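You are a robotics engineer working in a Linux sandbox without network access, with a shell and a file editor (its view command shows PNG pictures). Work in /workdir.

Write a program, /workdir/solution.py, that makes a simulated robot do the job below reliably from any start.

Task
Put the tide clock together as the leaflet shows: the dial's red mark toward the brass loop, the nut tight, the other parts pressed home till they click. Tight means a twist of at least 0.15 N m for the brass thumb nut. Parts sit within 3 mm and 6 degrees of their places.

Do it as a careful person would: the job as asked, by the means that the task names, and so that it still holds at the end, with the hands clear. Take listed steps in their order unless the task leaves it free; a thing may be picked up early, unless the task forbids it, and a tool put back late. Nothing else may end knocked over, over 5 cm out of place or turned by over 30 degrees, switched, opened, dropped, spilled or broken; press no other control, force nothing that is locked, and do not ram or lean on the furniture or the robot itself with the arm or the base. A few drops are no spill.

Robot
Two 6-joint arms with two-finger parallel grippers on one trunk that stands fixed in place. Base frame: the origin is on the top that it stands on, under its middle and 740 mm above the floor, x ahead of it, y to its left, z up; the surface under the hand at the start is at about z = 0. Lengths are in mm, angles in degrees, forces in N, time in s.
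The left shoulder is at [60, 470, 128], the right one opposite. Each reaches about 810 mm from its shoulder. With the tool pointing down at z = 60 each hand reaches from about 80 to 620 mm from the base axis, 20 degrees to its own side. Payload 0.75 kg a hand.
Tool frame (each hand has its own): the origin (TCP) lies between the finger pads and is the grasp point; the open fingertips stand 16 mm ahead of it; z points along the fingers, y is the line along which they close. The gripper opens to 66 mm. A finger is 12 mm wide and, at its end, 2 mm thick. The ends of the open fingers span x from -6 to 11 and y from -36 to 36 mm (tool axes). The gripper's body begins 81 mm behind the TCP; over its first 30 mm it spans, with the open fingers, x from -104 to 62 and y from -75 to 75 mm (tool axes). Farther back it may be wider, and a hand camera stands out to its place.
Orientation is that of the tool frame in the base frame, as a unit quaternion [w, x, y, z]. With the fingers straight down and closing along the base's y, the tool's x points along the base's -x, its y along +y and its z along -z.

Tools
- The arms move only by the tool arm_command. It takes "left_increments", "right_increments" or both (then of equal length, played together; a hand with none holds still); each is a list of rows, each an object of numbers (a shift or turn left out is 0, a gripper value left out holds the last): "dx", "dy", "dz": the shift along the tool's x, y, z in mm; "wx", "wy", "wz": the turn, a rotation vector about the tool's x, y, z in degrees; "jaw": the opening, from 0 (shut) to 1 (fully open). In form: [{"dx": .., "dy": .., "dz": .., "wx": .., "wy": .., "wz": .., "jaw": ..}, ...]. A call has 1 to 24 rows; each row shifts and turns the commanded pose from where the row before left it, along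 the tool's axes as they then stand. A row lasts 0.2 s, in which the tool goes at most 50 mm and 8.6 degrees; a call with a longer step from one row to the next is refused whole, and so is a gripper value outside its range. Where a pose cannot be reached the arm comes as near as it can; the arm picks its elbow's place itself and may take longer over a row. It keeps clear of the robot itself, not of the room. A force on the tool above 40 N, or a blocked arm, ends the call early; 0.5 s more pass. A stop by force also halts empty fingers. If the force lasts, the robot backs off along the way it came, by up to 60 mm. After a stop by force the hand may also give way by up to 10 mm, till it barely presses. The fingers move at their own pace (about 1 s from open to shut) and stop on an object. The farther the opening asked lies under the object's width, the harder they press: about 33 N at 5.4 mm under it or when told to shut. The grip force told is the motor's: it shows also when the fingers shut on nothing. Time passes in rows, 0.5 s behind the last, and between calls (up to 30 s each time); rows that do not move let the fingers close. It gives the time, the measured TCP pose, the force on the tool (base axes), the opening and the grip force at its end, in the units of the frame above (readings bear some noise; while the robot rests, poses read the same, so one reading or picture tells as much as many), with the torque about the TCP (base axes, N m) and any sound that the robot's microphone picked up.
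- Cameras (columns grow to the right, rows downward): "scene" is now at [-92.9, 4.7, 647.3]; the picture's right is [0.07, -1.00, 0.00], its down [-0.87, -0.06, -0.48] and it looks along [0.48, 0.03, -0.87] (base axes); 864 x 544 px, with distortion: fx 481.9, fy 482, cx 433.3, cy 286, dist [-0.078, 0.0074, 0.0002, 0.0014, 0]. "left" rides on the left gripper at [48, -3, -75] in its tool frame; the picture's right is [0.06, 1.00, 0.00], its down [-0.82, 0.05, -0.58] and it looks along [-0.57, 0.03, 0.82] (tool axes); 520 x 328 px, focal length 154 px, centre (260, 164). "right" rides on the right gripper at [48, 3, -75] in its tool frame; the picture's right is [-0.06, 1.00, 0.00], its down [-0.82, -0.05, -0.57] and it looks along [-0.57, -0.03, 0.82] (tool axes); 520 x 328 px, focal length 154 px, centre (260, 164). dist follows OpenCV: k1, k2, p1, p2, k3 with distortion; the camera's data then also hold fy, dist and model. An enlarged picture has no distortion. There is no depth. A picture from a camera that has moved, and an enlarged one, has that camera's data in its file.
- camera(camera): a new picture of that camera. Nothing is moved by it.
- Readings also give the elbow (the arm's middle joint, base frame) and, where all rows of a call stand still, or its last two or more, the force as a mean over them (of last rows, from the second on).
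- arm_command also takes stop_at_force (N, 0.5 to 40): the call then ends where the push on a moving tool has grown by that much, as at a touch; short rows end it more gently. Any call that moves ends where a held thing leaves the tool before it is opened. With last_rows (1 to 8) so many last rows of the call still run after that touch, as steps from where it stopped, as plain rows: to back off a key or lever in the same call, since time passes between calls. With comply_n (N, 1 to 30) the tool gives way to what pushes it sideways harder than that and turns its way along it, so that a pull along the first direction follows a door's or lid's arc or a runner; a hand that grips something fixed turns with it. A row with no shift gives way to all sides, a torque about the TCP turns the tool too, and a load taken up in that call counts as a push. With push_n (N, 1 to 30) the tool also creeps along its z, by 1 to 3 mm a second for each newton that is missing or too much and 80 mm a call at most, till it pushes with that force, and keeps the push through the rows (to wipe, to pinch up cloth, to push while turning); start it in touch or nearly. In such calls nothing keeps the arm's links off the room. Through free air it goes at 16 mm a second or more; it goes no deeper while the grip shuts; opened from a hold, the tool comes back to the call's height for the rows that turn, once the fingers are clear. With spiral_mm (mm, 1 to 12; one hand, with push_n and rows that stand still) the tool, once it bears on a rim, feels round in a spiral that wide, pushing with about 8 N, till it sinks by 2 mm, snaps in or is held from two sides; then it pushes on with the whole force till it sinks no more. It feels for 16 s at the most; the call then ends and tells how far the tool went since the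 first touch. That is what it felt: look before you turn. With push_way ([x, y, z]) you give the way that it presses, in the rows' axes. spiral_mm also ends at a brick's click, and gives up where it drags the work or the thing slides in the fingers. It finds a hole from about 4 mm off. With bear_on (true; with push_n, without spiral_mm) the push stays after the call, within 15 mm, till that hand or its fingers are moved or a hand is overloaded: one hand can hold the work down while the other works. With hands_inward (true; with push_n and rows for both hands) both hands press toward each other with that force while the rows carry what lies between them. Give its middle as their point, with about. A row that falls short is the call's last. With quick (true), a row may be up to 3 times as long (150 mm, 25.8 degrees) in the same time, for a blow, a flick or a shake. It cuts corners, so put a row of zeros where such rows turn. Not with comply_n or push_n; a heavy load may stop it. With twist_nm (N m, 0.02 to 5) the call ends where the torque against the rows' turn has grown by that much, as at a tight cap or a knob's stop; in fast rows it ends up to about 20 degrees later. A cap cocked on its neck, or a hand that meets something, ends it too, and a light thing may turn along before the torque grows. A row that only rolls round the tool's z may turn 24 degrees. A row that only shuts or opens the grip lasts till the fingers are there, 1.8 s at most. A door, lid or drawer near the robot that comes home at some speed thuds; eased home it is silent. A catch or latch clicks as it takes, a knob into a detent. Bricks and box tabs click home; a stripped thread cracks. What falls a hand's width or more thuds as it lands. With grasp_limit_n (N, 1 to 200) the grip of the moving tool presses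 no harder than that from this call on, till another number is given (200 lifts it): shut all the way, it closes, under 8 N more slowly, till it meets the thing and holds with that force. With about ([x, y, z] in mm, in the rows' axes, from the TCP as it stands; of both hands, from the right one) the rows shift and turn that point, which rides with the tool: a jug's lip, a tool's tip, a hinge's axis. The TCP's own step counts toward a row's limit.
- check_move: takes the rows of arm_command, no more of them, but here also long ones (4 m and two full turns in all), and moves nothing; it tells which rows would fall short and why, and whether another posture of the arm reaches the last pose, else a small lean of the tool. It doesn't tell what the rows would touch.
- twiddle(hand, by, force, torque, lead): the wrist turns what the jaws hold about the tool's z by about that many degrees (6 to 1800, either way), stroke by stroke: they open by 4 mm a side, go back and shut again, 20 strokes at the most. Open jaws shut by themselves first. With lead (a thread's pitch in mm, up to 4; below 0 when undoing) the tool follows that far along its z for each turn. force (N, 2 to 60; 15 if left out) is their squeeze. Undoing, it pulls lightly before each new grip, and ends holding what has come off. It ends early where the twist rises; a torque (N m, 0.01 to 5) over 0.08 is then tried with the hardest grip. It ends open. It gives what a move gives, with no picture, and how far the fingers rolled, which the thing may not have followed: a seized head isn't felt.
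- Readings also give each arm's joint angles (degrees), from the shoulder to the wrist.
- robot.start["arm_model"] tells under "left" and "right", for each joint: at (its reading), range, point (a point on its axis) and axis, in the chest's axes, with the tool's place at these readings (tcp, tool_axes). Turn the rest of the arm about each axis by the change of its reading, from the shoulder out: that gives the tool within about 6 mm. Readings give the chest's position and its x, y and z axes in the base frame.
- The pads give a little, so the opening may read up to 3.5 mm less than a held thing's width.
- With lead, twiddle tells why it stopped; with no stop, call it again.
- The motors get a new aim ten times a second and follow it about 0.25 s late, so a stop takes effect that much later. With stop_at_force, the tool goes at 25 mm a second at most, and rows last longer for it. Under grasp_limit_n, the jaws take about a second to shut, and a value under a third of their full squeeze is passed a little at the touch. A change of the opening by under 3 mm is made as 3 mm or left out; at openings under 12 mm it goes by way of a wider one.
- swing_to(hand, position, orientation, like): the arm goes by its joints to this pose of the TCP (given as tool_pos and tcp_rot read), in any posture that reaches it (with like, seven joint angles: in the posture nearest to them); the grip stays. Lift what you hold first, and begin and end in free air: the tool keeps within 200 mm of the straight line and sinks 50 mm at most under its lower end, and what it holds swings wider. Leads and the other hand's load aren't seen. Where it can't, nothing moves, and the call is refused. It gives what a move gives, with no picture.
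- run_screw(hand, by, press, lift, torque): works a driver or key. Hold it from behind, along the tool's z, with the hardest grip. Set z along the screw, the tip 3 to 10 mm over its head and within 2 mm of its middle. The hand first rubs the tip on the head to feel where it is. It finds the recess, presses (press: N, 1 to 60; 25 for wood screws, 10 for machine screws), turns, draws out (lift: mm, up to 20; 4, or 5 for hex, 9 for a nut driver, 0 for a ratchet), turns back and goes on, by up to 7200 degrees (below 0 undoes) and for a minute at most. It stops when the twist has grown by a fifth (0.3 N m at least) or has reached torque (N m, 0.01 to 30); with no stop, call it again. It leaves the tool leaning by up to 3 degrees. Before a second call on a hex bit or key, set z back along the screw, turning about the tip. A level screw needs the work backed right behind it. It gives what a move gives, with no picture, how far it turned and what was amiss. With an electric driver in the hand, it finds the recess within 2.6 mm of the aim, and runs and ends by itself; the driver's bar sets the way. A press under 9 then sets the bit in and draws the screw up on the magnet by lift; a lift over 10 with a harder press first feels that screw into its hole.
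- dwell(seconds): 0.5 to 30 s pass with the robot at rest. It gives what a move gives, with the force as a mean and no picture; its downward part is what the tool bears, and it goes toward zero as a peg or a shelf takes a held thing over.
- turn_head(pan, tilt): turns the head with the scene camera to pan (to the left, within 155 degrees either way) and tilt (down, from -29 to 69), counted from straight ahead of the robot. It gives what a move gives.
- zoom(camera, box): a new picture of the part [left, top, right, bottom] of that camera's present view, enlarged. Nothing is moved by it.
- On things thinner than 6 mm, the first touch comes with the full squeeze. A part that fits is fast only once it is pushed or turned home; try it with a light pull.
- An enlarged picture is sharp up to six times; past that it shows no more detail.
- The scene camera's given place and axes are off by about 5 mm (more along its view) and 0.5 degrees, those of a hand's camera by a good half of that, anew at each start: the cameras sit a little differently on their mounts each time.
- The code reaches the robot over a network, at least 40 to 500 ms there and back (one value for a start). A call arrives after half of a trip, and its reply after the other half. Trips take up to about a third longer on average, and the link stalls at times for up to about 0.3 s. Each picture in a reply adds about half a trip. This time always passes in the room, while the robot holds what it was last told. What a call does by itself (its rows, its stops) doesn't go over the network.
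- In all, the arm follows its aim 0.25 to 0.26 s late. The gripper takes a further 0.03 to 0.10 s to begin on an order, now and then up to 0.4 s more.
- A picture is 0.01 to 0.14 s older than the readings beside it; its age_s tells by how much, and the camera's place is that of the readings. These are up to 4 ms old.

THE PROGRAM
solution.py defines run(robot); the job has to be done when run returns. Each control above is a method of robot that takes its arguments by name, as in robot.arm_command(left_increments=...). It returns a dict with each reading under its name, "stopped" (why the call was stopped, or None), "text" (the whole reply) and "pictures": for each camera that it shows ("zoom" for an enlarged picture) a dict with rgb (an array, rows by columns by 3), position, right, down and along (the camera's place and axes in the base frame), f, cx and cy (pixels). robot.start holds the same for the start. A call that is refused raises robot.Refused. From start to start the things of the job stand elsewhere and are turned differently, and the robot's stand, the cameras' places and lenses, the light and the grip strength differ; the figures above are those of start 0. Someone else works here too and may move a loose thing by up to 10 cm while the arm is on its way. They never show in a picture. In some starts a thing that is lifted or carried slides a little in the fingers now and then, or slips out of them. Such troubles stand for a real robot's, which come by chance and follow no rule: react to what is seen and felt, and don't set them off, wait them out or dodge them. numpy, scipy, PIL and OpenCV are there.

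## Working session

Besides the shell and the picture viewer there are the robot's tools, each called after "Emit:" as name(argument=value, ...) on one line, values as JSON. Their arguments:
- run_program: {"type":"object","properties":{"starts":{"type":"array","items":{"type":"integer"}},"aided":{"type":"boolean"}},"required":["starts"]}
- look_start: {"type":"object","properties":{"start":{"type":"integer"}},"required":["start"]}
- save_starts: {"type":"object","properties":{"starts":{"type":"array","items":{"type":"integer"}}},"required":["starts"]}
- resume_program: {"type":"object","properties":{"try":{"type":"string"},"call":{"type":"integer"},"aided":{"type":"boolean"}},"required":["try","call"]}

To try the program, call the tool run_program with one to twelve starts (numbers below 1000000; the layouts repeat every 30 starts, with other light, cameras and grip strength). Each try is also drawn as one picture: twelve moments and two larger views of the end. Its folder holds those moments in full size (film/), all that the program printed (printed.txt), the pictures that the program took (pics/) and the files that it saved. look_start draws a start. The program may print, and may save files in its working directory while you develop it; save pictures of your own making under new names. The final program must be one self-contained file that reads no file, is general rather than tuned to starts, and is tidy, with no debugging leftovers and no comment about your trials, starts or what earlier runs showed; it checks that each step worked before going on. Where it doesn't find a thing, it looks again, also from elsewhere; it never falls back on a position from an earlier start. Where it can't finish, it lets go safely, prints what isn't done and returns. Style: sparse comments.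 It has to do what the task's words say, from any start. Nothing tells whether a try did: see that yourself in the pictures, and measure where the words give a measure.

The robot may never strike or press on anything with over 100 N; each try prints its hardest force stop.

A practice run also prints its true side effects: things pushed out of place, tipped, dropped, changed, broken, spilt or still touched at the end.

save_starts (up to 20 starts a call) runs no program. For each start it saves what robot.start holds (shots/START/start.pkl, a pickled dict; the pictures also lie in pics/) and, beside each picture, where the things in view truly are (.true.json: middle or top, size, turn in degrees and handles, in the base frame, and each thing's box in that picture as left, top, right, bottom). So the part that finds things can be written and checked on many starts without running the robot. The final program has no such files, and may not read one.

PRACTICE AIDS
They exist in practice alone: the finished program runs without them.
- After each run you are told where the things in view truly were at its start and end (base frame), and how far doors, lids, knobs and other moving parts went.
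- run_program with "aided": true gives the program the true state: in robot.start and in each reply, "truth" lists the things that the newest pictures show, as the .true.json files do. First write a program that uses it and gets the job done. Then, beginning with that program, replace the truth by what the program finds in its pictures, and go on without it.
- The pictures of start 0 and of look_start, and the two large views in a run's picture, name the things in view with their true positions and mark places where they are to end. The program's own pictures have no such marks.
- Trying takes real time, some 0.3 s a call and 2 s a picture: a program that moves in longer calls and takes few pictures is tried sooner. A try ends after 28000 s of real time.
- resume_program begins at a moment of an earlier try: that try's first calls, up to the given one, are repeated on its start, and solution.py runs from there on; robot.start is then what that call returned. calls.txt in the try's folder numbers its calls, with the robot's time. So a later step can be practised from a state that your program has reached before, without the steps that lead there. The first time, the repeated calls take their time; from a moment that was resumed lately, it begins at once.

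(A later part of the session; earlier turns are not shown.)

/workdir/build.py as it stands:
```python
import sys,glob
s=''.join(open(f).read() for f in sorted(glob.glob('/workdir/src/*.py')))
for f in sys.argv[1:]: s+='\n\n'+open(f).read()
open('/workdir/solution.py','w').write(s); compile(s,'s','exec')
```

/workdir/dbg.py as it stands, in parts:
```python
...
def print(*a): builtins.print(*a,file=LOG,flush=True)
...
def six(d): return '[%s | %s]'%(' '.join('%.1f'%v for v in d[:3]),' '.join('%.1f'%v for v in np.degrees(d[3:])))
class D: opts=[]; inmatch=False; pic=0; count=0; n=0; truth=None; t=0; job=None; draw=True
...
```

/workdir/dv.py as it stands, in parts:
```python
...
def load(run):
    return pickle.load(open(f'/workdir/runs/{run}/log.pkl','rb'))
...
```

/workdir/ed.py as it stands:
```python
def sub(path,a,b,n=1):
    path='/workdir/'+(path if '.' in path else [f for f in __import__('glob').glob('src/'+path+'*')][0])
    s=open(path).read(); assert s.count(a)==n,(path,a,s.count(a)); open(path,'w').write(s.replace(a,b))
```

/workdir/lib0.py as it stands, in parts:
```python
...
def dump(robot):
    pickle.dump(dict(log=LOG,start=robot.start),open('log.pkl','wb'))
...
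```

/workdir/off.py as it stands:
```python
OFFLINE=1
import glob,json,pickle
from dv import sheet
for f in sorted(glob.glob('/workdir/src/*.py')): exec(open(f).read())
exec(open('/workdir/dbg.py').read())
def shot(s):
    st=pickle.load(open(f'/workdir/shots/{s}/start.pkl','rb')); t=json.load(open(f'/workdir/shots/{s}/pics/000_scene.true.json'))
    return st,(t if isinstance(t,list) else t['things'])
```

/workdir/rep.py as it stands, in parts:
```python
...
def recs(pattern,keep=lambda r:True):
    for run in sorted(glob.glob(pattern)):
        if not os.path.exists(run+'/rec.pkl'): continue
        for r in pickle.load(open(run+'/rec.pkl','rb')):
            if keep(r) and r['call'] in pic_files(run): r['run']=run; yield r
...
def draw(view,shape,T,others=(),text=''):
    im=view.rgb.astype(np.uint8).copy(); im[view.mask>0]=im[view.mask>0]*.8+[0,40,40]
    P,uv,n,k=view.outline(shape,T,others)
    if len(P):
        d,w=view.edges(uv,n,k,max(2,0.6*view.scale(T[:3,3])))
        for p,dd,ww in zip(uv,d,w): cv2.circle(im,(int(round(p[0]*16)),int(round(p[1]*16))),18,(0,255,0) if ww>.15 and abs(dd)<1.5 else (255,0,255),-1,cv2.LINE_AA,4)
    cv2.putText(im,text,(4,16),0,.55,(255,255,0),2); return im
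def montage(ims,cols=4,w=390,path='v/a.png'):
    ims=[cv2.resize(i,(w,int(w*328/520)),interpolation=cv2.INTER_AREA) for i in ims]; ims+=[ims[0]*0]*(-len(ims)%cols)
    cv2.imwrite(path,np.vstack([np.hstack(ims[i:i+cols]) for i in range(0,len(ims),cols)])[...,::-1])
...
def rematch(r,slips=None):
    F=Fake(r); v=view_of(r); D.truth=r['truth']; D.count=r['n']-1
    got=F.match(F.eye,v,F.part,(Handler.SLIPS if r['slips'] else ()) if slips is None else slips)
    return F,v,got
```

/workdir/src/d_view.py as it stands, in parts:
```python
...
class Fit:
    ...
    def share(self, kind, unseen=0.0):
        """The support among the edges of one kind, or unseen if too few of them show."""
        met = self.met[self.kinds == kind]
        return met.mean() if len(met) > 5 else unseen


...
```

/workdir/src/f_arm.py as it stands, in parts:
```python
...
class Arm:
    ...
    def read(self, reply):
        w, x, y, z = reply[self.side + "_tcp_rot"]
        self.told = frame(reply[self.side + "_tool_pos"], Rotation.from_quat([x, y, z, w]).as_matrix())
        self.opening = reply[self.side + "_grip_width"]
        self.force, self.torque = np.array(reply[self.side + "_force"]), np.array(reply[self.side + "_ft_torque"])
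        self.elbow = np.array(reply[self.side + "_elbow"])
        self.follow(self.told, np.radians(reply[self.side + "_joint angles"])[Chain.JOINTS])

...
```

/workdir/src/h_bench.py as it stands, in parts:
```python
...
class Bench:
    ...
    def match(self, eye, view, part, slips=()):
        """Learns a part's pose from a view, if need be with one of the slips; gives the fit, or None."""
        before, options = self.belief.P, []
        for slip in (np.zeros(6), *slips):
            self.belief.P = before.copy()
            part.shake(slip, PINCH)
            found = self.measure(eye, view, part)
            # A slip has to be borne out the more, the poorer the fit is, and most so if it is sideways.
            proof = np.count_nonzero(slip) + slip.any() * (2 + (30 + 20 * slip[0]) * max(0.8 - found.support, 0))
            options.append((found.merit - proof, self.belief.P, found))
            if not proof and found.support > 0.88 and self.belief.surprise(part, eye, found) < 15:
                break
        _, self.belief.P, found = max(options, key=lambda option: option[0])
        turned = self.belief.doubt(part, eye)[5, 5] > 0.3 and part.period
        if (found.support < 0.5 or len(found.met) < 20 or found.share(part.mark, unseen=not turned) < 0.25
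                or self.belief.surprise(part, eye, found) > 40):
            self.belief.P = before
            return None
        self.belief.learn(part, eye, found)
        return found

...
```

View /workdir/v/a.png

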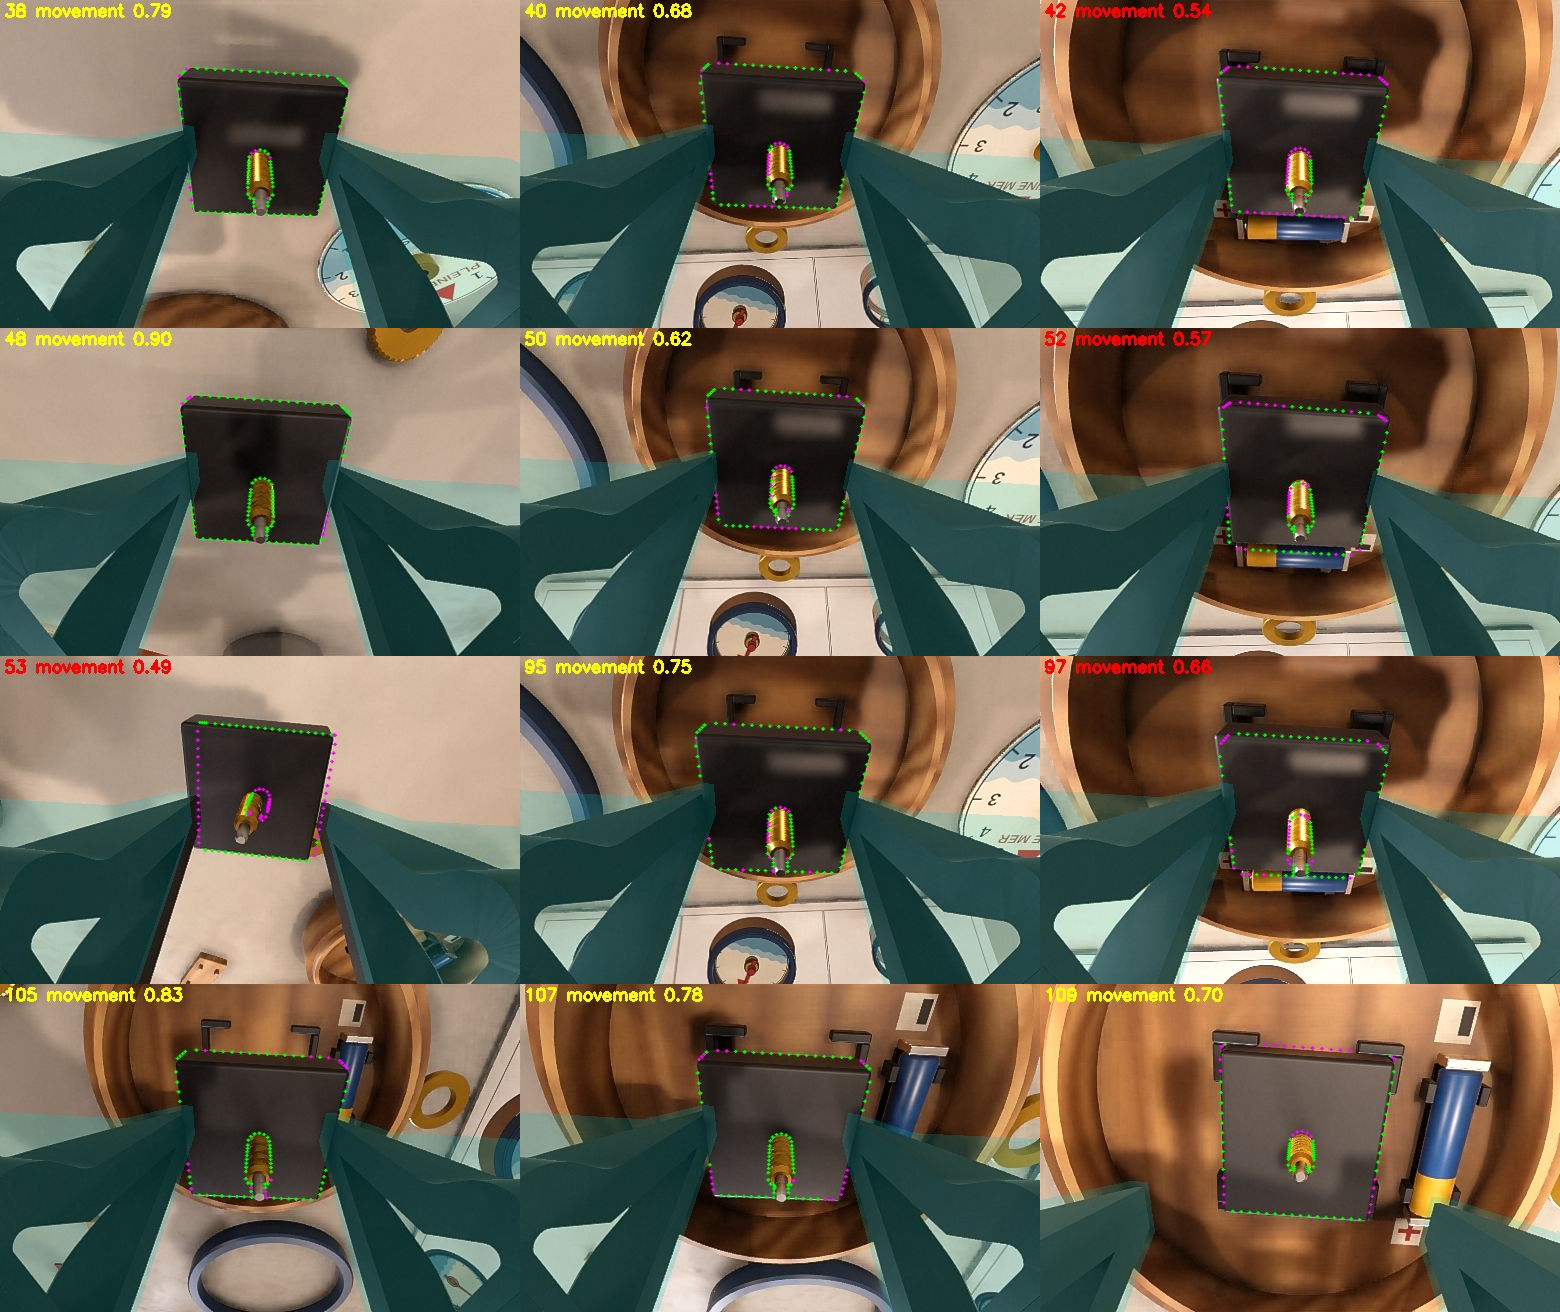

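```bash
cd /workdir && cat rep.py
```

```text
"""offline replay of recorded looks"""
exec(open('/workdir/off.py').read())
import os
KIND={k.name:k for k in (Case,Cell,Movement,Dial,Nut,Hand,Rim)}
import functools
@functools.cache
def pic_files(run):
    calls=[int(l.split()[0]) for l in open(run+'/calls.txt') if l.split()[-1] in('zoom','camera')]
    files=sorted((f for f in glob.glob(run+'/pics/*.png') if not os.path.basename(f).startswith('000')),key=lambda f:int(os.path.basename(f).split('_')[0]))
    return dict(zip(calls,files))
def pic_of(run,call):
    f=pic_files(run)[call]; pic=json.load(open(f[:-3]+'json')); pic['rgb']=cv2.imread(f)[...,::-1]; return pic
def recs(pattern,keep=lambda r:True):
    for run in sorted(glob.glob(pattern)):
        if not os.path.exists(run+'/rec.pkl'): continue
        for r in pickle.load(open(run+'/rec.pkl','rb')):
            if keep(r) and r['call'] in pic_files(run): r['run']=run; yield r
def shape_of(name,closed): return case_shape(False) if name=='case' and closed else KIND[name].shape
def view_of(r):
    v=View(pic_of(r['run'],r['call']),r['camT']); v.mask=cv2.imdecode(r['mask'],0); return v
def others_of(r): return [(shape_of(n,r['closed']),T) for n,T in r['others']]
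def draw(view,shape,T,others=(),text=''):
    im=view.rgb.astype(np.uint8).copy(); im[view.mask>0]=im[view.mask>0]*.8+[0,40,40]
    P,uv,n,k=view.outline(shape,T,others)
    if len(P):
        d,w=view.edges(uv,n,k,max(2,0.6*view.scale(T[:3,3])))
        for p,dd,ww in zip(uv,d,w): cv2.circle(im,(int(round(p[0]*16)),int(round(p[1]*16))),18,(0,255,0) if ww>.15 and abs(dd)<1.5 else (255,0,255),-1,cv2.LINE_AA,4)
    cv2.putText(im,text,(4,16),0,.55,(255,255,0),2); return im
def montage(ims,cols=4,w=390,path='v/a.png'):
    ims=[cv2.resize(i,(w,int(w*328/520)),interpolation=cv2.INTER_AREA) for i in ims]; ims+=[ims[0]*0]*(-len(ims)%cols)
    cv2.imwrite(path,np.vstack([np.hstack(ims[i:i+cols]) for i in range(0,len(ims),cols)])[...,::-1])
class Fake(Bench):
    def __init__(self,r):
        self.belief=b=Belief(); self.part=p=KIND[r['part']](b); p.shape=shape_of(r['part'],r['closed']); p.known=True
        H=r['holder'] if r['holder'] is not None else np.eye(4)
        p.put(inv(H)@r['T'],np.zeros(6),Head(b,H)); Rr=np.kron(np.eye(2),H[:3,:3]); b.P=Rr.T@r['cov']@Rr
        self.eye=Head(b,r['camT']); self.eye.arm=None if r['eye']=='scene' else type('A',(),dict(T=r['tool'])); self.eye.name=r['eye']; self.o=others_of(r); self.parts=[p]
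        self.dial=type('D',(),dict(fast=r['closed']))
    def others(self,part): return self.o
D.draw=False
def rematch(r,slips=None):
    F=Fake(r); v=view_of(r); D.truth=r['truth']; D.count=r['n']-1
    got=F.match(F.eye,v,F.part,(Handler.SLIPS if r['slips'] else ()) if slips is None else slips)
    return F,v,got
```

```bash
cd /workdir && cat > st5.py <<'E'
exec(open('/workdir/rep.py').read())
import collections
R=[r for p in ('runs/035_*','runs/039_*','runs/044_*','runs/045_*','runs/047_*') for r in recs(p,lambda r:r['slips'])]
by=collections.defaultdict(list)
for r in R: by[r['part'],r['eye']=='scene'].append(r)
for k,v in by.items(): print(k,len(v),'bad',sum(not r['good'] for r in v),'sup pct',np.percentile([r['support'] for r in v if r['good']],[0,2,10,50]))
ims=[]
for r in R:
    if not r['good'] and r['eye']!='scene':
        builtins.print(r['run'],r['n'],r['part'],'z %.0f'%r['T'][2,3])
        F,v,got=rematch(r)
        for k,f in enumerate(D.opts): builtins.print('      ',k,'sup %.2f mark %.2f merit %.1f chi %.0f'%(f.support,f.share(F.part.mark,-1),f.merit,f.chi),six(f.off))
        ims.append(draw(v,F.part.shape,D.opts[0].T,F.o,'%s %d'%(r['run'][-8:],r['n'])))
montage(ims,4,390)
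E
python3 st5.py 2>&1 | cut -c1-150
```

```text
('cell', False) 171 bad 0 sup pct [0.71 0.74 0.8  0.92]
('movement', False) 213 bad 6 sup pct [0.5  0.57 0.62 0.78]
('dial', False) 236 bad 3 sup pct [0.89 0.91 0.92 0.94]
('nut', False) 164 bad 0 sup pct [0.82 0.83 0.86 0.92]
('hand', False) 245 bad 1 sup pct [0.55 0.63 0.69 0.8 ]
('rim', True) 172 bad 0 sup pct [0.76 0.8  0.85 0.94]
('rim', False) 172 bad 0 sup pct [0.6  0.68 0.72 0.81]
runs/035_start68 46 movement z 17
    look 46 left movement sup 0.57 mark 0.43 n 92 chi 5 [-4.2 0.6 -0.6 | 0.9 6.4 -0.1] at [313.3 172.3  16.9] 78.6 tilt 7 slip6 BAD
       0 sup 0.49 mark 0.54 merit 13.6 chi 1 [-0.0 0.1 -0.1 | 0.2 -0.1 -0.3]
       1 sup 0.47 mark 0.57 merit 10.6 chi 1 [-0.1 0.0 -0.3 | -0.3 -0.0 -0.4]
       2 sup 0.48 mark 0.29 merit 8.4 chi 6 [-4.5 0.9 0.2 | -0.6 1.0 -0.3]
       3 sup 0.51 mark 0.54 merit 11.9 chi 2 [-0.3 -0.2 -0.0 | -1.4 0.9 -0.3]
       4 sup 0.48 mark 0.57 merit 10.7 chi 2 [-0.1 0.0 -0.0 | -0.5 -0.3 -0.3]
       5 sup 0.46 mark 0.54 merit 10.6 chi 1 [-0.1 0.0 -0.1 | -0.4 -0.2 -0.5]
       6 sup 0.57 mark 0.43 merit 16.8 chi 5 [-4.2 0.6 -0.6 | 0.9 6.4 -0.1]
runs/035_start72 53 dial z 70
    look 53 left dial sup 0.97 mark 1.00 n 143 chi 1 [-0.1 -0.1 -2.3 | -0.5 -0.1 2.4] at [368.4  25.6  67.3] -88.2 tilt 0 slip6 
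       0 sup 0.96 mark 1.00 merit 65.9 chi 49 [-0.1 -0.1 -2.2 | -0.5 -0.2 2.1]
       1 sup 0.95 mark 1.00 merit 77.9 chi 20 [-0.1 -0.1 -2.3 | -0.5 -0.1 2.2]
       2 sup 0.96 mark 1.00 merit 66.0 chi 49 [-0.1 -0.1 -2.2 | -0.5 -0.2 2.1]
       3 sup 0.97 mark 1.00 merit 66.7 chi 48 [-0.1 -0.1 -2.2 | -0.5 -0.1 2.1]
       4 sup 0.96 mark 1.00 merit 65.9 chi 49 [-0.1 -0.1 -2.2 | -0.5 -0.2 2.1]
       5 sup 0.95 mark 1.00 merit 74.0 chi 31 [-0.1 -0.1 -2.2 | -0.4 -0.1 2.4]
       6 sup 0.97 mark 1.00 merit 85.6 chi 1 [-0.1 -0.1 -2.3 | -0.5 -0.1 2.4]
runs/035_start74 50 dial z 71
    look 50 left dial sup 0.99 mark 1.00 n 142 chi 3 [-0.0 0.2 -2.5 | 0.4 0.1 -3.0] at [387.3  13.1  68.4] -93.8 tilt 1 slip6 
       0 sup 0.94 mark 1.00 merit 57.7 chi 65 [-0.1 0.1 -2.3 | 0.4 0.3 -2.9]
       1 sup 0.99 mark 1.00 merit 72.3 chi 35 [-0.0 0.1 -2.5 | 0.4 0.1 -2.9]
       2 sup 0.94 mark 1.00 merit 58.3 chi 64 [-0.1 0.1 -2.3 | 0.4 0.2 -2.9]
       3 sup 0.94 mark 1.00 merit 57.7 chi 65 [-0.1 0.1 -2.3 | 0.4 0.3 -2.9]
       4 sup 0.94 mark 1.00 merit 57.8 chi 65 [-0.1 0.1 -2.3 | 0.4 0.3 -2.9]
       5 sup 0.94 mark 1.00 merit 68.8 chi 35 [-0.1 0.1 -2.3 | 0.4 0.3 -2.9]
       6 sup 0.99 mark 1.00 merit 84.1 chi 3 [-0.0 0.2 -2.5 | 0.4 0.1 -3.0]
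runs/035_start74 53 dial z 63
    look 53 left dial sup 1.00 mark 1.00 n 141 chi 3 [-0.1 0.1 -2.5 | 0.4 -0.0 -3.0] at [388.8  12.1  60.9] -94.0 tilt 0 slip6 
       0 sup 0.99 mark 1.00 merit 71.3 chi 40 [-0.1 0.1 -2.4 | 0.4 0.2 -2.9]
       1 sup 1.00 mark 1.00 merit 80.1 chi 20 [-0.0 0.1 -2.5 | 0.4 0.1 -2.9]
       2 sup 0.99 mark 1.00 merit 71.6 chi 40 [-0.1 0.1 -2.4 | 0.4 0.2 -2.9]
       3 sup 0.99 mark 1.00 merit 71.2 chi 40 [-0.1 0.1 -2.4 | 0.4 0.2 -2.9]
       4 sup 0.99 mark 1.00 merit 71.3 chi 40 [-0.1 0.1 -2.4 | 0.4 0.2 -2.9]
       5 sup 0.99 mark 1.00 merit 76.8 chi 24 [-0.1 0.1 -2.4 | 0.4 0.2 -3.0]
       6 sup 1.00 mark 1.00 merit 86.5 chi 3 [-0.1 0.1 -2.5 | 0.4 -0.0 -3.0]
runs/044_start120 177 movement z 47
    look 177 left movement sup 0.67 mark -1.00 n 55 chi 2 [-4.2 -1.4 -0.5 | -0.4 -0.3 -0.3] at [345.2  15.9  46.5] -70.8 tilt 132 slip6 BAD
       0 sup 0.65 mark -1.00 merit 2.1 chi 44 [-4.2 -1.4 -0.2 | -0.5 -0.2 -0.3]
       1 sup 0.64 mark -1.00 merit 7.0 chi 32 [-4.2 -1.3 -0.9 | -0.3 -0.3 -0.2]
       2 sup 0.59 mark -1.00 merit 12.6 chi 4 [-4.0 -1.7 0.7 | -0.5 0.6 -0.3]
       3 sup 0.65 mark -1.00 merit 2.1 chi 43 [-4.2 -1.3 -0.2 | -0.6 -0.3 -0.2]
       4 sup 0.49 mark 0.00 merit 4.9 chi 19 [4.3 1.8 -2.6 | -6.2 17.1 0.5]
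       5 sup 0.65 mark -1.00 merit 2.0 chi 43 [-4.2 -1.4 -0.2 | -0.5 -0.2 -0.3]
       6 sup 0.67 mark -1.00 merit 17.5 chi 2 [-4.2 -1.4 -0.5 | -0.4 -0.3 -0.3]
runs/044_start127 122 hand z 72
    look 122 left hand sup 0.70 mark 0.70 n 44 chi 3 [0.8 0.1 -4.0 | -0.8 1.4 -2.8] at [341.8  90.3  68.2] -96.2 tilt 2 slip6 BAD
       0 sup 0.37 mark 0.37 merit 2.6 chi 3 [-0.1 0.1 -0.0 | 0.1 -0.0 -0.5]
       1 sup 0.42 mark 0.42 merit 3.6 chi 12 [0.2 0.0 -2.5 | 0.1 0.5 -1.2]
       2 sup 0.37 mark 0.37 merit 2.9 chi 3 [-0.1 0.1 -0.0 | 0.2 -0.1 -0.5]
       3 sup 0.37 mark 0.37 merit 3.5 chi 3 [-0.2 0.2 -0.1 | 2.1 0.2 -0.3]
       4 sup 0.63 mark 0.63 merit 8.6 chi 5 [-1.4 -0.4 0.2 | -2.9 9.2 -0.6]
       5 sup 0.60 mark 0.60 merit 8.0 chi 4 [-0.3 -0.1 -0.3 | -0.4 0.3 -3.5]
       6 sup 0.70 mark 0.70 merit 15.2 chi 3 [0.8 0.1 -4.0 | -0.8 1.4 -2.8]
runs/047_start197 42 movement z 24
    look 42 left movement sup 0.54 mark 0.41 n 93 chi 2 [0.4 0.5 -1.5 | 1.3 -0.8 -0.1] at [389.1  37.1  22.7] 85.8 tilt 1 slip6 BAD
       0 sup 0.47 mark 0.50 merit 12.1 chi 2 [0.1 0.0 -0.3 | 0.4 0.1 0.2]
       1 sup 0.50 mark 0.50 merit 15.1 chi 2 [0.2 0.1 -0.6 | 0.5 0.2 0.2]
       2 sup 0.33 mark 0.07 merit -2.6 chi 9 [-5.4 0.2 -0.2 | -1.2 -1.4 -0.2]
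       3 sup 0.48 mark 0.50 merit 13.3 chi 2 [0.1 0.1 -0.4 | 0.5 0.2 0.2]
       4 sup 0.46 mark 0.50 merit 11.1 chi 2 [0.1 0.0 -0.4 | 0.4 0.1 0.1]
       5 sup 0.46 mark 0.50 merit 11.1 chi 2 [0.1 0.0 -0.4 | 0.4 0.1 0.2]
       6 sup 0.54 mark 0.41 merit 15.6 chi 2 [0.4 0.5 -1.5 | 1.3 -0.8 -0.1]
runs/047_start197 52 movement z 24
    look 52 left movement sup 0.57 mark 0.46 n 96 chi 1 [3.2 -0.3 0.4 | -0.7 -4.2 -1.2] at [393.2  37.   24.4] 175.0 tilt 5 slip6 BAD
       0 sup 0.47 mark 0.46 merit 13.8 chi 0 [-0.1 -0.1 0.1 | -0.3 0.2 0.1]
       1 sup 0.50 mark 0.46 merit 15.9 chi 0 [-0.0 -0.1 0.1 | -0.3 0.2 0.1]
       2 sup 0.56 mark 0.29 merit 13.8 chi 7 [3.6 -0.2 -0.0 | -0.7 -1.8 -0.5]
       3 sup 0.48 mark 0.46 merit 14.1 chi 0 [-0.0 -0.1 0.1 | -0.4 0.1 0.1]
       4 sup 0.47 mark 0.46 merit 13.7 chi 0 [-0.1 -0.1 0.1 | -0.3 0.2 0.1]
       5 sup 0.46 mark 0.46 merit 13.6 chi 0 [-0.1 -0.1 0.1 | -0.2 0.2 0.2]
       6 sup 0.57 mark 0.46 merit 17.0 chi 1 [3.2 -0.3 0.4 | -0.7 -4.2 -1.2]
runs/047_start197 53 movement z 75
    look 53 left movement sup 0.49 mark 0.37 n 105 chi 41 [3.6 -3.3 -18.2 | -7.1 -9.1 -1.0] at [191.7 131.4  56.7] 114.8 tilt 12 slip6 BAD
       0 sup 0.28 mark 0.11 merit -6.6 chi 6 [0.5 -0.3 -0.3 | -0.7 -0.5 -1.3]
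       1 sup 0.30 mark 0.14 merit -4.4 chi 5 [0.4 -0.4 -0.8 | -0.7 -0.4 -1.3]
       2 sup 0.26 mark 0.14 merit -17.4 chi 23 [-3.2 8.4 -0.7 | -0.2 -2.4 -1.7]
       3 sup 0.29 mark 0.11 merit -6.8 chi 6 [0.5 -0.2 -0.2 | -0.6 -0.7 -1.2]
       4 sup 0.28 mark 0.14 merit -5.1 chi 5 [0.5 -0.4 -0.3 | -1.5 -0.8 -1.3]
       5 sup 0.27 mark 0.11 merit -5.3 chi 2 [0.4 -0.3 -0.2 | -0.7 -0.2 -1.5]
       6 sup 0.49 mark 0.37 merit 1.4 chi 41 [3.6 -3.3 -18.2 | -7.1 -9.1 -1.0]
runs/047_start197 97 movement z 23
    look 97 left movement sup 0.66 mark 0.43 n 91 chi 5 [4.0 -0.0 -1.2 | 0.1 -0.7 -0.3] at [393.   35.2  21.6] 85.9 tilt 1 slip6 BAD
       0 sup 0.46 mark 0.46 merit 13.6 chi 3 [0.4 0.1 -0.3 | 0.1 -0.9 -0.2]
       1 sup 0.51 mark 0.50 merit 16.2 chi 1 [-0.1 -0.1 0.1 | -0.1 -0.6 -0.1]
       2 sup 0.59 mark 0.18 merit 17.0 chi 7 [3.7 -0.0 -0.5 | 0.0 -0.6 -0.2]
       3 sup 0.48 mark 0.54 merit 13.9 chi 2 [0.5 0.1 -0.3 | 0.2 -0.9 -0.2]
       4 sup 0.49 mark 0.46 merit 15.7 chi 1 [-0.1 -0.1 0.1 | -0.1 -0.7 -0.1]
       5 sup 0.52 mark 0.50 merit 16.7 chi 2 [-0.1 -0.1 0.0 | -0.1 -0.6 -0.1]
       6 sup 0.66 mark 0.43 merit 21.9 chi 5 [4.0 -0.0 -1.2 | 0.1 -0.7 -0.3]
```

```bash
cd /workdir && cat off.py && cat > st6.py <<'E'
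exec(open('/workdir/rep.py').read())
import collections
def print(*a): pass
R=[r for p in ('runs/035_*','runs/039_*','runs/044_*','runs/045_*','runs/047_*') for r in recs(p,lambda r:r['slips'] and r['part'] in ('movement','hand','cell') and r['support']<0.88)]
out=[]
for r in R:
    F,v,got=rematch(r)
    out.append((r['run'],r['n'],r['part'],r['T'][2,3],[(f.support,f.share(F.part.mark,-1),f.merit,f.chi,len(f.met),f.off) for f in D.opts]))
pickle.dump(out,open('held.pkl','wb'))
E
time python3 st6.py 2>&1 | tail -3
```

```text
OFFLINE=1
import glob,json,pickle
from dv import sheet
for f in sorted(glob.glob('/workdir/src/*.py')): exec(open(f).read())
exec(open('/workdir/dbg.py').read())
def shot(s):
    st=pickle.load(open(f'/workdir/shots/{s}/start.pkl','rb')); t=json.load(open(f'/workdir/shots/{s}/pics/000_scene.true.json'))
    return st,(t if isinstance(t,list) else t['things'])
real	5m42.145s
user	5m40.942s
sys	0m0.342s
```

```bash
cd /workdir && cat > st7.py <<'E'
import pickle,numpy as np
out=pickle.load(open('held.pkl','rb'))
S=[np.zeros(6),[0,0,4,0,0,0],[4,0,0,0,0,0],[0,0,0,1,0,0],[0,0,0,0,1,0],[0,0,0,0,0,1],[3,0,3,1,1,1]]
S=[np.array(s,float) for s in S]
def choose(opts,new):
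    sc=[]
    for s,(sup,mark,merit,chi,n,off) in zip(S,opts):
        k=min(n/90,1) if new else 1
        sc.append(merit-np.count_nonzero(s)-s.any()*(2+k*(30+20*s[0])*max(.8-sup,0)))
    return int(np.argmax(sc))
six=lambda d:'[%s | %s]'%(' '.join('%.1f'%v for v in d[:3]),' '.join('%.1f'%v for v in np.degrees(d[3:])))
print(len(out))
for run,n,part,z,opts in out:
    a,b=choose(opts,0),choose(opts,1)
    if a!=b or opts[a][0]<.56:
        print(run,n,part,'z %.0f'%z,'n',opts[a][4],*['| %d sup %.2f mark %.2f %s'%(k,opts[k][0],opts[k][1],six(opts[k][5])) for k in sorted({a,b},key=[a,b].index)])
E
python3 st7.py
```

```text
418
runs/035_start68 42 movement z 24 n 91 | 0 sup 0.53 mark 0.57 [-0.2 -0.0 0.1 | -0.1 -0.2 0.0]
runs/035_start68 44 movement z 17 n 93 | 0 sup 0.47 mark 0.32 [-0.1 0.0 -0.3 | 0.0 0.6 -0.0]
runs/035_start68 46 movement z 17 n 91 | 0 sup 0.49 mark 0.54 [-0.0 0.1 -0.1 | 0.2 -0.1 -0.3]
runs/035_start74 38 movement z 26 n 90 | 0 sup 0.56 mark 0.48 [-0.1 -0.0 -0.0 | -0.2 -0.3 0.0]
runs/035_start76 28 cell z 80 n 63 | 0 sup 0.75 mark 0.46 [-0.2 -0.1 -0.2 | -0.1 1.4 -0.9] | 4 sup 0.73 mark 0.42 [-0.3 -0.2 -0.2 | -0.1 3.6 -0.9]
runs/039_start104 38 movement z 25 n 90 | 0 sup 0.52 mark 0.39 [-0.1 0.0 0.1 | -0.2 -0.2 0.0]
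runs/044_start120 177 movement z 47 n 55 | 0 sup 0.65 mark -1.00 [-4.2 -1.4 -0.2 | -0.5 -0.2 -0.3] | 6 sup 0.67 mark -1.00 [-4.2 -1.4 -0.5 | -0.4 -0.3 -0.3]
runs/044_start127 122 hand z 72 n 43 | 0 sup 0.37 mark 0.37 [-0.1 0.1 -0.0 | 0.1 -0.0 -0.5] | 6 sup 0.70 mark 0.70 [0.8 0.1 -4.0 | -0.8 1.4 -2.8]
runs/047_start189 38 movement z 29 n 84 | 0 sup 0.50 mark 0.71 [-0.3 0.0 -0.1 | 0.2 -0.7 0.2]
runs/047_start196 132 hand z 63 n 78 | 0 sup 0.55 mark 0.55 [0.1 -0.1 0.1 | 0.2 -0.0 0.0]
runs/047_start197 42 movement z 24 n 94 | 0 sup 0.47 mark 0.50 [0.1 0.0 -0.3 | 0.4 0.1 0.2]
runs/047_start197 52 movement z 24 n 94 | 0 sup 0.47 mark 0.46 [-0.1 -0.1 0.1 | -0.3 0.2 0.1]
runs/047_start197 53 movement z 75 n 96 | 0 sup 0.28 mark 0.11 [0.5 -0.3 -0.3 | -0.7 -0.5 -1.3]
runs/047_start197 97 movement z 23 n 92 | 0 sup 0.46 mark 0.46 [0.4 0.1 -0.3 | 0.1 -0.9 -0.2]
```

```bash
cd /workdir && python3 - <<'E'
exec(open('ed.py').read())
sub('h_','''            proof = np.count_nonzero(slip) + slip.any() * (2 + (30 + 20 * slip[0]) * max(0.8 - found.support, 0))
''','''            lack = max(0.8 - found.support, 0) * min(len(found.met) / 90, 1)
            proof = np.count_nonzero(slip) + slip.any() * (2 + (30 + 20 * slip[0]) * lack)
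''')
sub('h_','''        if (found.support < 0.5 or len''','''        # Held over its brackets, the movement is black on black.
        least = 0.4 if slips and part is self.movement else 0.5
        if (found.support < least or len''')
E
sed -n '/def match/,/return found/p' src/h_bench.py; python3 build.py dbg.py inj.py
```

```text
    def match(self, eye, view, part, slips=()):
        """Learns a part's pose from a view, if need be with one of the slips; gives the fit, or None."""
        before, options = self.belief.P, []
        for slip in (np.zeros(6), *slips):
            self.belief.P = before.copy()
            part.shake(slip, PINCH)
            found = self.measure(eye, view, part)
            # A slip has to be borne out the more, the poorer the fit is, and most so if it is sideways.
            lack = max(0.8 - found.support, 0) * min(len(found.met) / 90, 1)
            proof = np.count_nonzero(slip) + slip.any() * (2 + (30 + 20 * slip[0]) * lack)
            options.append((found.merit - proof, self.belief.P, found))
            if not proof and found.support > 0.88 and self.belief.surprise(part, eye, found) < 15:
                break
        _, self.belief.P, found = max(options, key=lambda option: option[0])
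        turned = self.belief.doubt(part, eye)[5, 5] > 0.3 and part.period
        # Held over its brackets, the movement is black on black.
        least = 0.4 if slips and part is self.movement else 0.5
        if (found.support < least or len(found.met) < 20 or found.share(part.mark, unseen=not turned) < 0.25
                or self.belief.surprise(part, eye, found) > 40):
            self.belief.P = before
            return None
        self.belief.learn(part, eye, found)
        return found
```

```bash
cd /workdir && grep " roll \|## stroke\|## take_nut" runs/047_start199/log.txt | tail -32 | cut -c1-120; grep -h "fingers " runs/04[47]*/log.txt runs/03[59]*/log.txt | sort | uniq -c | head
```

```text
      roll 345 10 twist -26 tq 0.051 F [ 4.3 -6.8  8.8] z 53.5 w 26.8
      roll 346 10 twist -16 tq 0.035 F [ 1.5 -1.9  6.6] z 53.5 w 26.8
      roll 347 10 twist -6 tq 0.064 F [ 2.  -2.4  6.1] z 53.4 w 26.8
      roll 348 10 twist 4 tq 0.044 F [ 0.6 -3.5  7.8] z 53.4 w 26.8
      roll 349 10 twist 14 tq 0.064 F [ 0.1 -1.8  6.9] z 53.6 w 26.8
      roll 350 10 twist 24 tq 0.074 F [-0.4 -1.6  7.2] z 53.6 w 26.8
      roll 351 10 twist 34 tq 0.055 F [ 0.3 -1.8  7.3] z 53.5 w 26.8
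      roll 352 10 twist 44 tq 0.022 F [ 2.6 -6.  11.1] z 53.4 w 26.8
      roll 353 10 twist 54 tq 0.070 F [ 2.4 -5.3 11.1] z 53.2 w 26.8
      roll 354 10 twist 64 tq 0.083 F [ 0.6 -4.   9.6] z 53.1 w 26.8
      roll 355 10 twist 74 tq 0.015 F [ 0.9 -2.3  8.7] z 52.9 w 26.8
      roll 356 10 twist 84 tq 0.087 F [ 0.7 -2.4  7.8] z 52.8 w 26.8
      roll 357 10 twist 94 tq 0.058 F [ 1.6 -3.7 11.6] z 52.7 w 26.8
      roll 358 10 twist 104 tq 0.069 F [-0.2 -2.  11.9] z 52.9 w 26.8
      roll 359 10 twist 114 tq 0.091 F [-1.2  1.6  8.4] z 53.0 w 26.8
      roll 360 10 twist 124 tq 0.061 F [-1.1 -1.6 11. ] z 52.9 w 26.8
      roll 361 10 twist 134 tq 0.060 F [-0.7  1.5  7.7] z 52.8 w 26.8
      roll 362 10 twist 144 tq 0.141 F [-2.1  2.   8.4] z 52.9 w 26.8
      roll 363 4 twist 147 tq 0.164 F [-2.9  3.5  8.5] z 52.9 w 26.8
      roll 364 4 twist 152 tq 0.097 F [-2.6  1.6  9.4] z 52.9 w 26.8
      roll 365 4 twist 156 tq 0.119 F [ 1.5 -2.7 12. ] z 52.2 w 26.8
  ## take_nut left call 367 t 421
      roll 368 -326 twist -169 tq -0.021 F [ 1.2 -2.2 -0.3] z 51.5 w 38.8
      roll 369 4 twist -167 tq 0.000 F [ 1.1 -2.3  0. ] z 51.6 w 38.8
      roll 370 4 twist -162 tq 0.050 F [ 0.8 -1.6 -0.4] z 51.7 w 38.8
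  ## take_nut left call 382 t 438
      roll 383 -8 twist -169 tq -0.080 F [-2.7  3.9 -1.9] z 55.5 w 39.2
      roll 384 4 twist -166 tq 0.059 F [ 0.6 -1.1  0.4] z 58.0 w 39.2
      roll 385 4 twist -163 tq 0.073 F [-1.9  3.1 -1.8] z 55.9 w 39.2
  ## stroke left  call 389 t 443
      roll 391 0 twist -163 tq 0.011 F [ 0.3  0.3 11.8] z 53.9 w 26.0
      roll 392 10 twist -154 tq 0.381 F [-2.7  3.5 10.1] z 53.7 w 26.0
     12   fingers left True
     12   fingers right True
      3 movement: the fingers don't get round the movement
```

```bash
cd /workdir && awk '/roll 365/,/===== hand 1/' runs/047_start199/log.txt | cut -c1-170; for d in runs/04[47]_* runs/03[59]_*; do echo "$d $(grep ' roll ' $d/log.txt | tail -7 | awk '{printf "%s:%s ", $3, $7}')"; done
```

```text
      roll 365 4 twist 156 tq 0.119 F [ 1.5 -2.7 12. ] z 52.2 w 26.8
  ## release left nut call 365 t 419
  ## take_nut left call 367 t 421
      roll 368 -326 twist -169 tq -0.021 F [ 1.2 -2.2 -0.3] z 51.5 w 38.8
      roll 369 4 twist -167 tq 0.000 F [ 1.1 -2.3  0. ] z 51.6 w 38.8
      roll 370 4 twist -162 tq 0.050 F [ 0.8 -1.6 -0.4] z 51.7 w 38.8
    look 99 left dial sup 0.91 mark 1.00 n 107 chi 1 [-0.5 -0.2 -0.1 | -0.0 0.1 -0.5] at [392.   10.6  29. ] -91.7 tilt 0  
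    look 100 left case sup 0.89 mark 1.00 n 38 chi 1 [0.1 0.2 -0.0 | 0.0 -0.0 0.1] at [391.8  10.7   0.1] -91.4 tilt 0  
    look 101 left nut sup 0.77 mark 0.77 n 96 chi 2 [0.3 -0.1 -0.0 | -0.1 -0.0 0.0] at [392.   10.7  41.2] -91.4 tilt 0  
      step 373 l [0.5 -1.1 -0.6 | 0.5 0.1 0.1] z 52.3 F [ 4.  -6.  -0.3]
      step 374 l [-1.2 0.6 0.0 | 0.9 0.6 0.1] z 53.0 F [ 0.7 -2.5 -0.8]
      step 375 l [1.2 -2.0 -2.1 | 0.2 -0.1 0.2] z 50.9 F [ 4.  -3.9  0.1]
      step 376 l [-1.9 1.5 -1.8 | 0.9 0.6 -0.3] z 51.2 F [ 2.8 -3.  -0.7]
      step 377 l [-1.8 0.8 -1.0 | 0.6 0.9 0.3] z 51.9 F [-0.3  0.4 -0.6]
      step 378 l [0.4 -0.8 -0.5 | 0.1 0.2 0.3] z 52.4 F [ 2.7 -4.2  0.1]
      step 379 l [0.0 0.5 -0.0 | 0.5 0.4 0.1] z 53.0 F [ 1.4 -3.7  0. ]
    grasp nut 26.2 [-0.5 1.4 1.5 | 0.8 0.4 -0.3]
  ## release left nut call 380 t 436
  ## take_nut left call 382 t 438
      roll 383 -8 twist -169 tq -0.080 F [-2.7  3.9 -1.9] z 55.5 w 39.2
      roll 384 4 twist -166 tq 0.059 F [ 0.6 -1.1  0.4] z 58.0 w 39.2
      roll 385 4 twist -163 tq 0.073 F [-1.9  3.1 -1.8] z 55.9 w 39.2
    look 102 left dial sup 0.92 mark 1.00 n 104 chi 1 [-0.5 1.0 -0.0 | -0.0 0.0 -0.2] at [391.6  11.6  29.1] -91.9 tilt 0  
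    look 103 left case sup 0.90 mark 1.00 n 40 chi 1 [0.1 0.2 -0.0 | 0.0 -0.0 -0.1] at [391.4  11.8   0. ] -91.6 tilt 0  
    look 104 left nut sup 0.79 mark 0.79 n 96 chi 2 [0.1 -0.2 -0.1 | -0.1 -0.0 0.0] at [391.5  11.6  41.1] -91.5 tilt 0  
      step 388 l [0.3 0.2 1.0 | 0.8 0.3 0.0] z 54.0 F [-1.7  4.1 -0.4]
    grasp nut 26.0 [0.6 -1.0 1.0 | 0.4 0.3 0.1]
  ## stroke left  call 389 t 443
      roll 391 0 twist -163 tq 0.011 F [ 0.3  0.3 11.8] z 53.9 w 26.0
      roll 392 10 twist -154 tq 0.381 F [-2.7  3.5 10.1] z 53.7 w 26.0
  ## release left nut call 392 t 446
  ## withdraw left case call 394 t 448
    look 105 left dial sup 0.92 mark 1.00 n 155 chi 1 [0.1 0.1 0.0 | -0.0 0.0 -0.0] at [391.7  11.7  29.1] -91.9 tilt 0  
    look 106 left case sup 0.95 mark 0.97 n 97 chi 1 [0.1 0.1 0.1 | 0.0 -0.0 -0.1] at [391.6  12.    0.2] -91.7 tilt 0  
    look 107 left case sup 0.96 mark 1.00 n 97 chi 0 [0.0 0.1 0.0 | 0.0 0.0 -0.0] at [391.6  12.    0.1] -91.7 tilt 0  
  DONE nut miss [0. 0. 0. 0.] call 399 t 452 real 506
===== hand 1
runs/044_start120 10:0.065 10:0.070 10:0.038 10:0.111 10:0.100 10:0.269 4:0.272 
runs/044_start121 4:0.052 0:0.002 10:0.208 4:0.215 4:0.148 4:0.221 4:0.308 
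runs/044_start122 10:0.059 10:0.068 10:0.064 10:0.082 10:0.126 10:0.235 4:0.284 
runs/044_start123 4:0.222 4:0.252 4:0.232 4:0.151 4:0.184 4:0.254 4:0.343 
runs/044_start124 10:0.196 4:0.230 4:0.283 4:0.201 4:0.088 4:0.218 4:0.311 
runs/044_start125 10:0.039 10:0.063 10:0.080 10:0.176 4:0.188 4:0.267 4:0.337 
runs/044_start127 10:0.049 10:0.058 10:0.052 10:0.068 10:0.108 10:0.219 4:0.280 
runs/044_start128 10:0.070 10:0.088 10:0.071 10:0.192 4:0.192 4:0.262 4:0.330 
runs/044_start132 10:0.051 10:0.022 10:0.162 4:0.162 4:0.182 4:0.292 4:0.350 
runs/044_start133 10:0.069 10:0.032 10:0.041 10:0.150 4:0.191 4:0.232 4:0.312 
runs/044_start134 10:0.228 -328:-0.040 4:0.071 4:0.030 0:0.012 10:0.280 4:0.260 
runs/044_start135 10:0.068 10:0.041 10:0.060 10:0.164 4:0.168 4:0.271 4:0.329 
runs/047_start186 10:0.030 10:0.064 10:0.102 10:0.175 4:0.220 4:0.272 4:0.371 
runs/047_start189 10:0.040 10:0.060 10:0.081 10:0.171 4:0.201 4:0.261 4:0.301 
runs/047_start190 10:0.092 10:0.042 10:0.070 10:0.179 4:0.148 4:0.221 4:0.290 
runs/047_start191 10:0.162 -330:-0.029 4:0.029 4:0.050 0:0.043 10:0.270 4:0.322 
runs/047_start193 10:0.049 10:0.074 10:0.178 4:0.190 4:0.231 4:0.260 4:0.299 
runs/047_start196 10:0.050 10:0.032 10:0.081 10:0.082 10:0.112 10:0.241 4:0.309 
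runs/047_start197 10:0.079 10:0.061 10:-0.002 10:0.061 10:0.180 4:0.260 4:0.300 
runs/047_start198 10:0.230 4:0.251 4:0.239 4:0.198 4:0.151 4:0.170 4:0.312 
runs/047_start199 4:0.000 4:0.050 -8:-0.080 4:0.059 4:0.073 0:0.011 10:0.381 
runs/047_start211 10:0.080 10:0.059 10:0.057 10:0.096 10:0.188 4:0.260 4:0.342 
runs/047_start215 10:0.067 10:0.084 10:0.065 10:0.087 10:0.174 4:0.235 4:0.340 
runs/047_start219 10:0.103 10:0.063 10:0.072 10:0.162 4:0.151 4:0.243 4:0.282 
runs/035_start60 10:0.096 10:0.067 10:0.095 10:0.171 4:0.213 4:0.271 4:0.301 
runs/035_start62 10:0.054 10:0.075 10:0.054 10:0.111 10:0.193 4:0.253 4:0.301 
runs/035_start63 10:0.084 10:0.102 10:0.104 10:0.141 4:0.212 4:0.263 4:0.331 
runs/035_start65 10:0.021 10:0.061 10:0.033 10:0.083 10:0.204 4:0.224 4:0.303 
runs/035_start68 10:0.040 10:0.079 10:0.139 4:0.209 4:0.229 4:0.259 4:0.319 
runs/035_start71 10:0.064 10:0.063 10:0.086 10:0.100 10:0.190 4:0.273 4:0.343 
runs/035_start72 10:0.060 10:0.070 10:0.080 10:0.160 4:0.189 4:0.260 4:0.320 
runs/035_start74 10:0.052 10:0.071 10:0.090 10:0.142 4:0.189 4:0.254 4:0.323 
runs/035_start76 10:0.040 10:0.090 10:0.091 10:0.041 10:0.121 10:0.230 4:0.291 
runs/035_start77 4:0.160 4:0.221 -325:-0.058 4:0.009 4:0.009 0:0.031 10:0.430 
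runs/035_start78 10:0.088 10:0.050 10:0.109 10:0.109 10:0.210 4:0.281 4:0.331 
runs/035_start79 10:0.046 10:0.074 10:0.101 10:0.102 10:0.196 4:0.267 4:0.380 
runs/039_start100 10:0.043 10:0.053 10:0.074 10:0.050 10:0.124 10:0.232 4:0.331 
runs/039_start103 10:0.095 10:0.083 10:0.094 10:0.201 4:0.179 4:0.263 4:0.252 
runs/039_start104 10:0.071 10:0.032 10:0.078 10:0.182 4:0.222 4:0.262 4:0.331 
runs/039_start105 
runs/039_start107 -329:0.000 4:0.039 4:0.080 0:0.029 10:0.179 4:0.229 4:0.288 
runs/039_start108 10:0.012 10:0.080 10:0.084 10:0.058 10:0.127 10:0.270 4:0.309 
runs/039_start91 4:0.080 4:0.018 0:0.002 10:0.164 4:0.197 4:0.264 4:0.338 
runs/039_start94 4:0.167 4:0.179 4:0.251 4:0.087 4:0.183 4:0.232 4:0.288 
runs/039_start96 10:0.055 10:0.086 10:0.037 10:0.095 10:0.138 10:0.312 4:0.211 
runs/039_start97 10:0.090 10:0.060 10:0.099 10:0.230 4:0.250 4:0.260 4:0.311 
runs/039_start98 10:0.041 10:0.060 10:0.049 10:0.060 10:0.110 10:0.200 4:0.299 
runs/039_start99 10:0.053 10:0.072 10:0.053 10:0.103 10:0.172 4:0.224 4:0.282 
```

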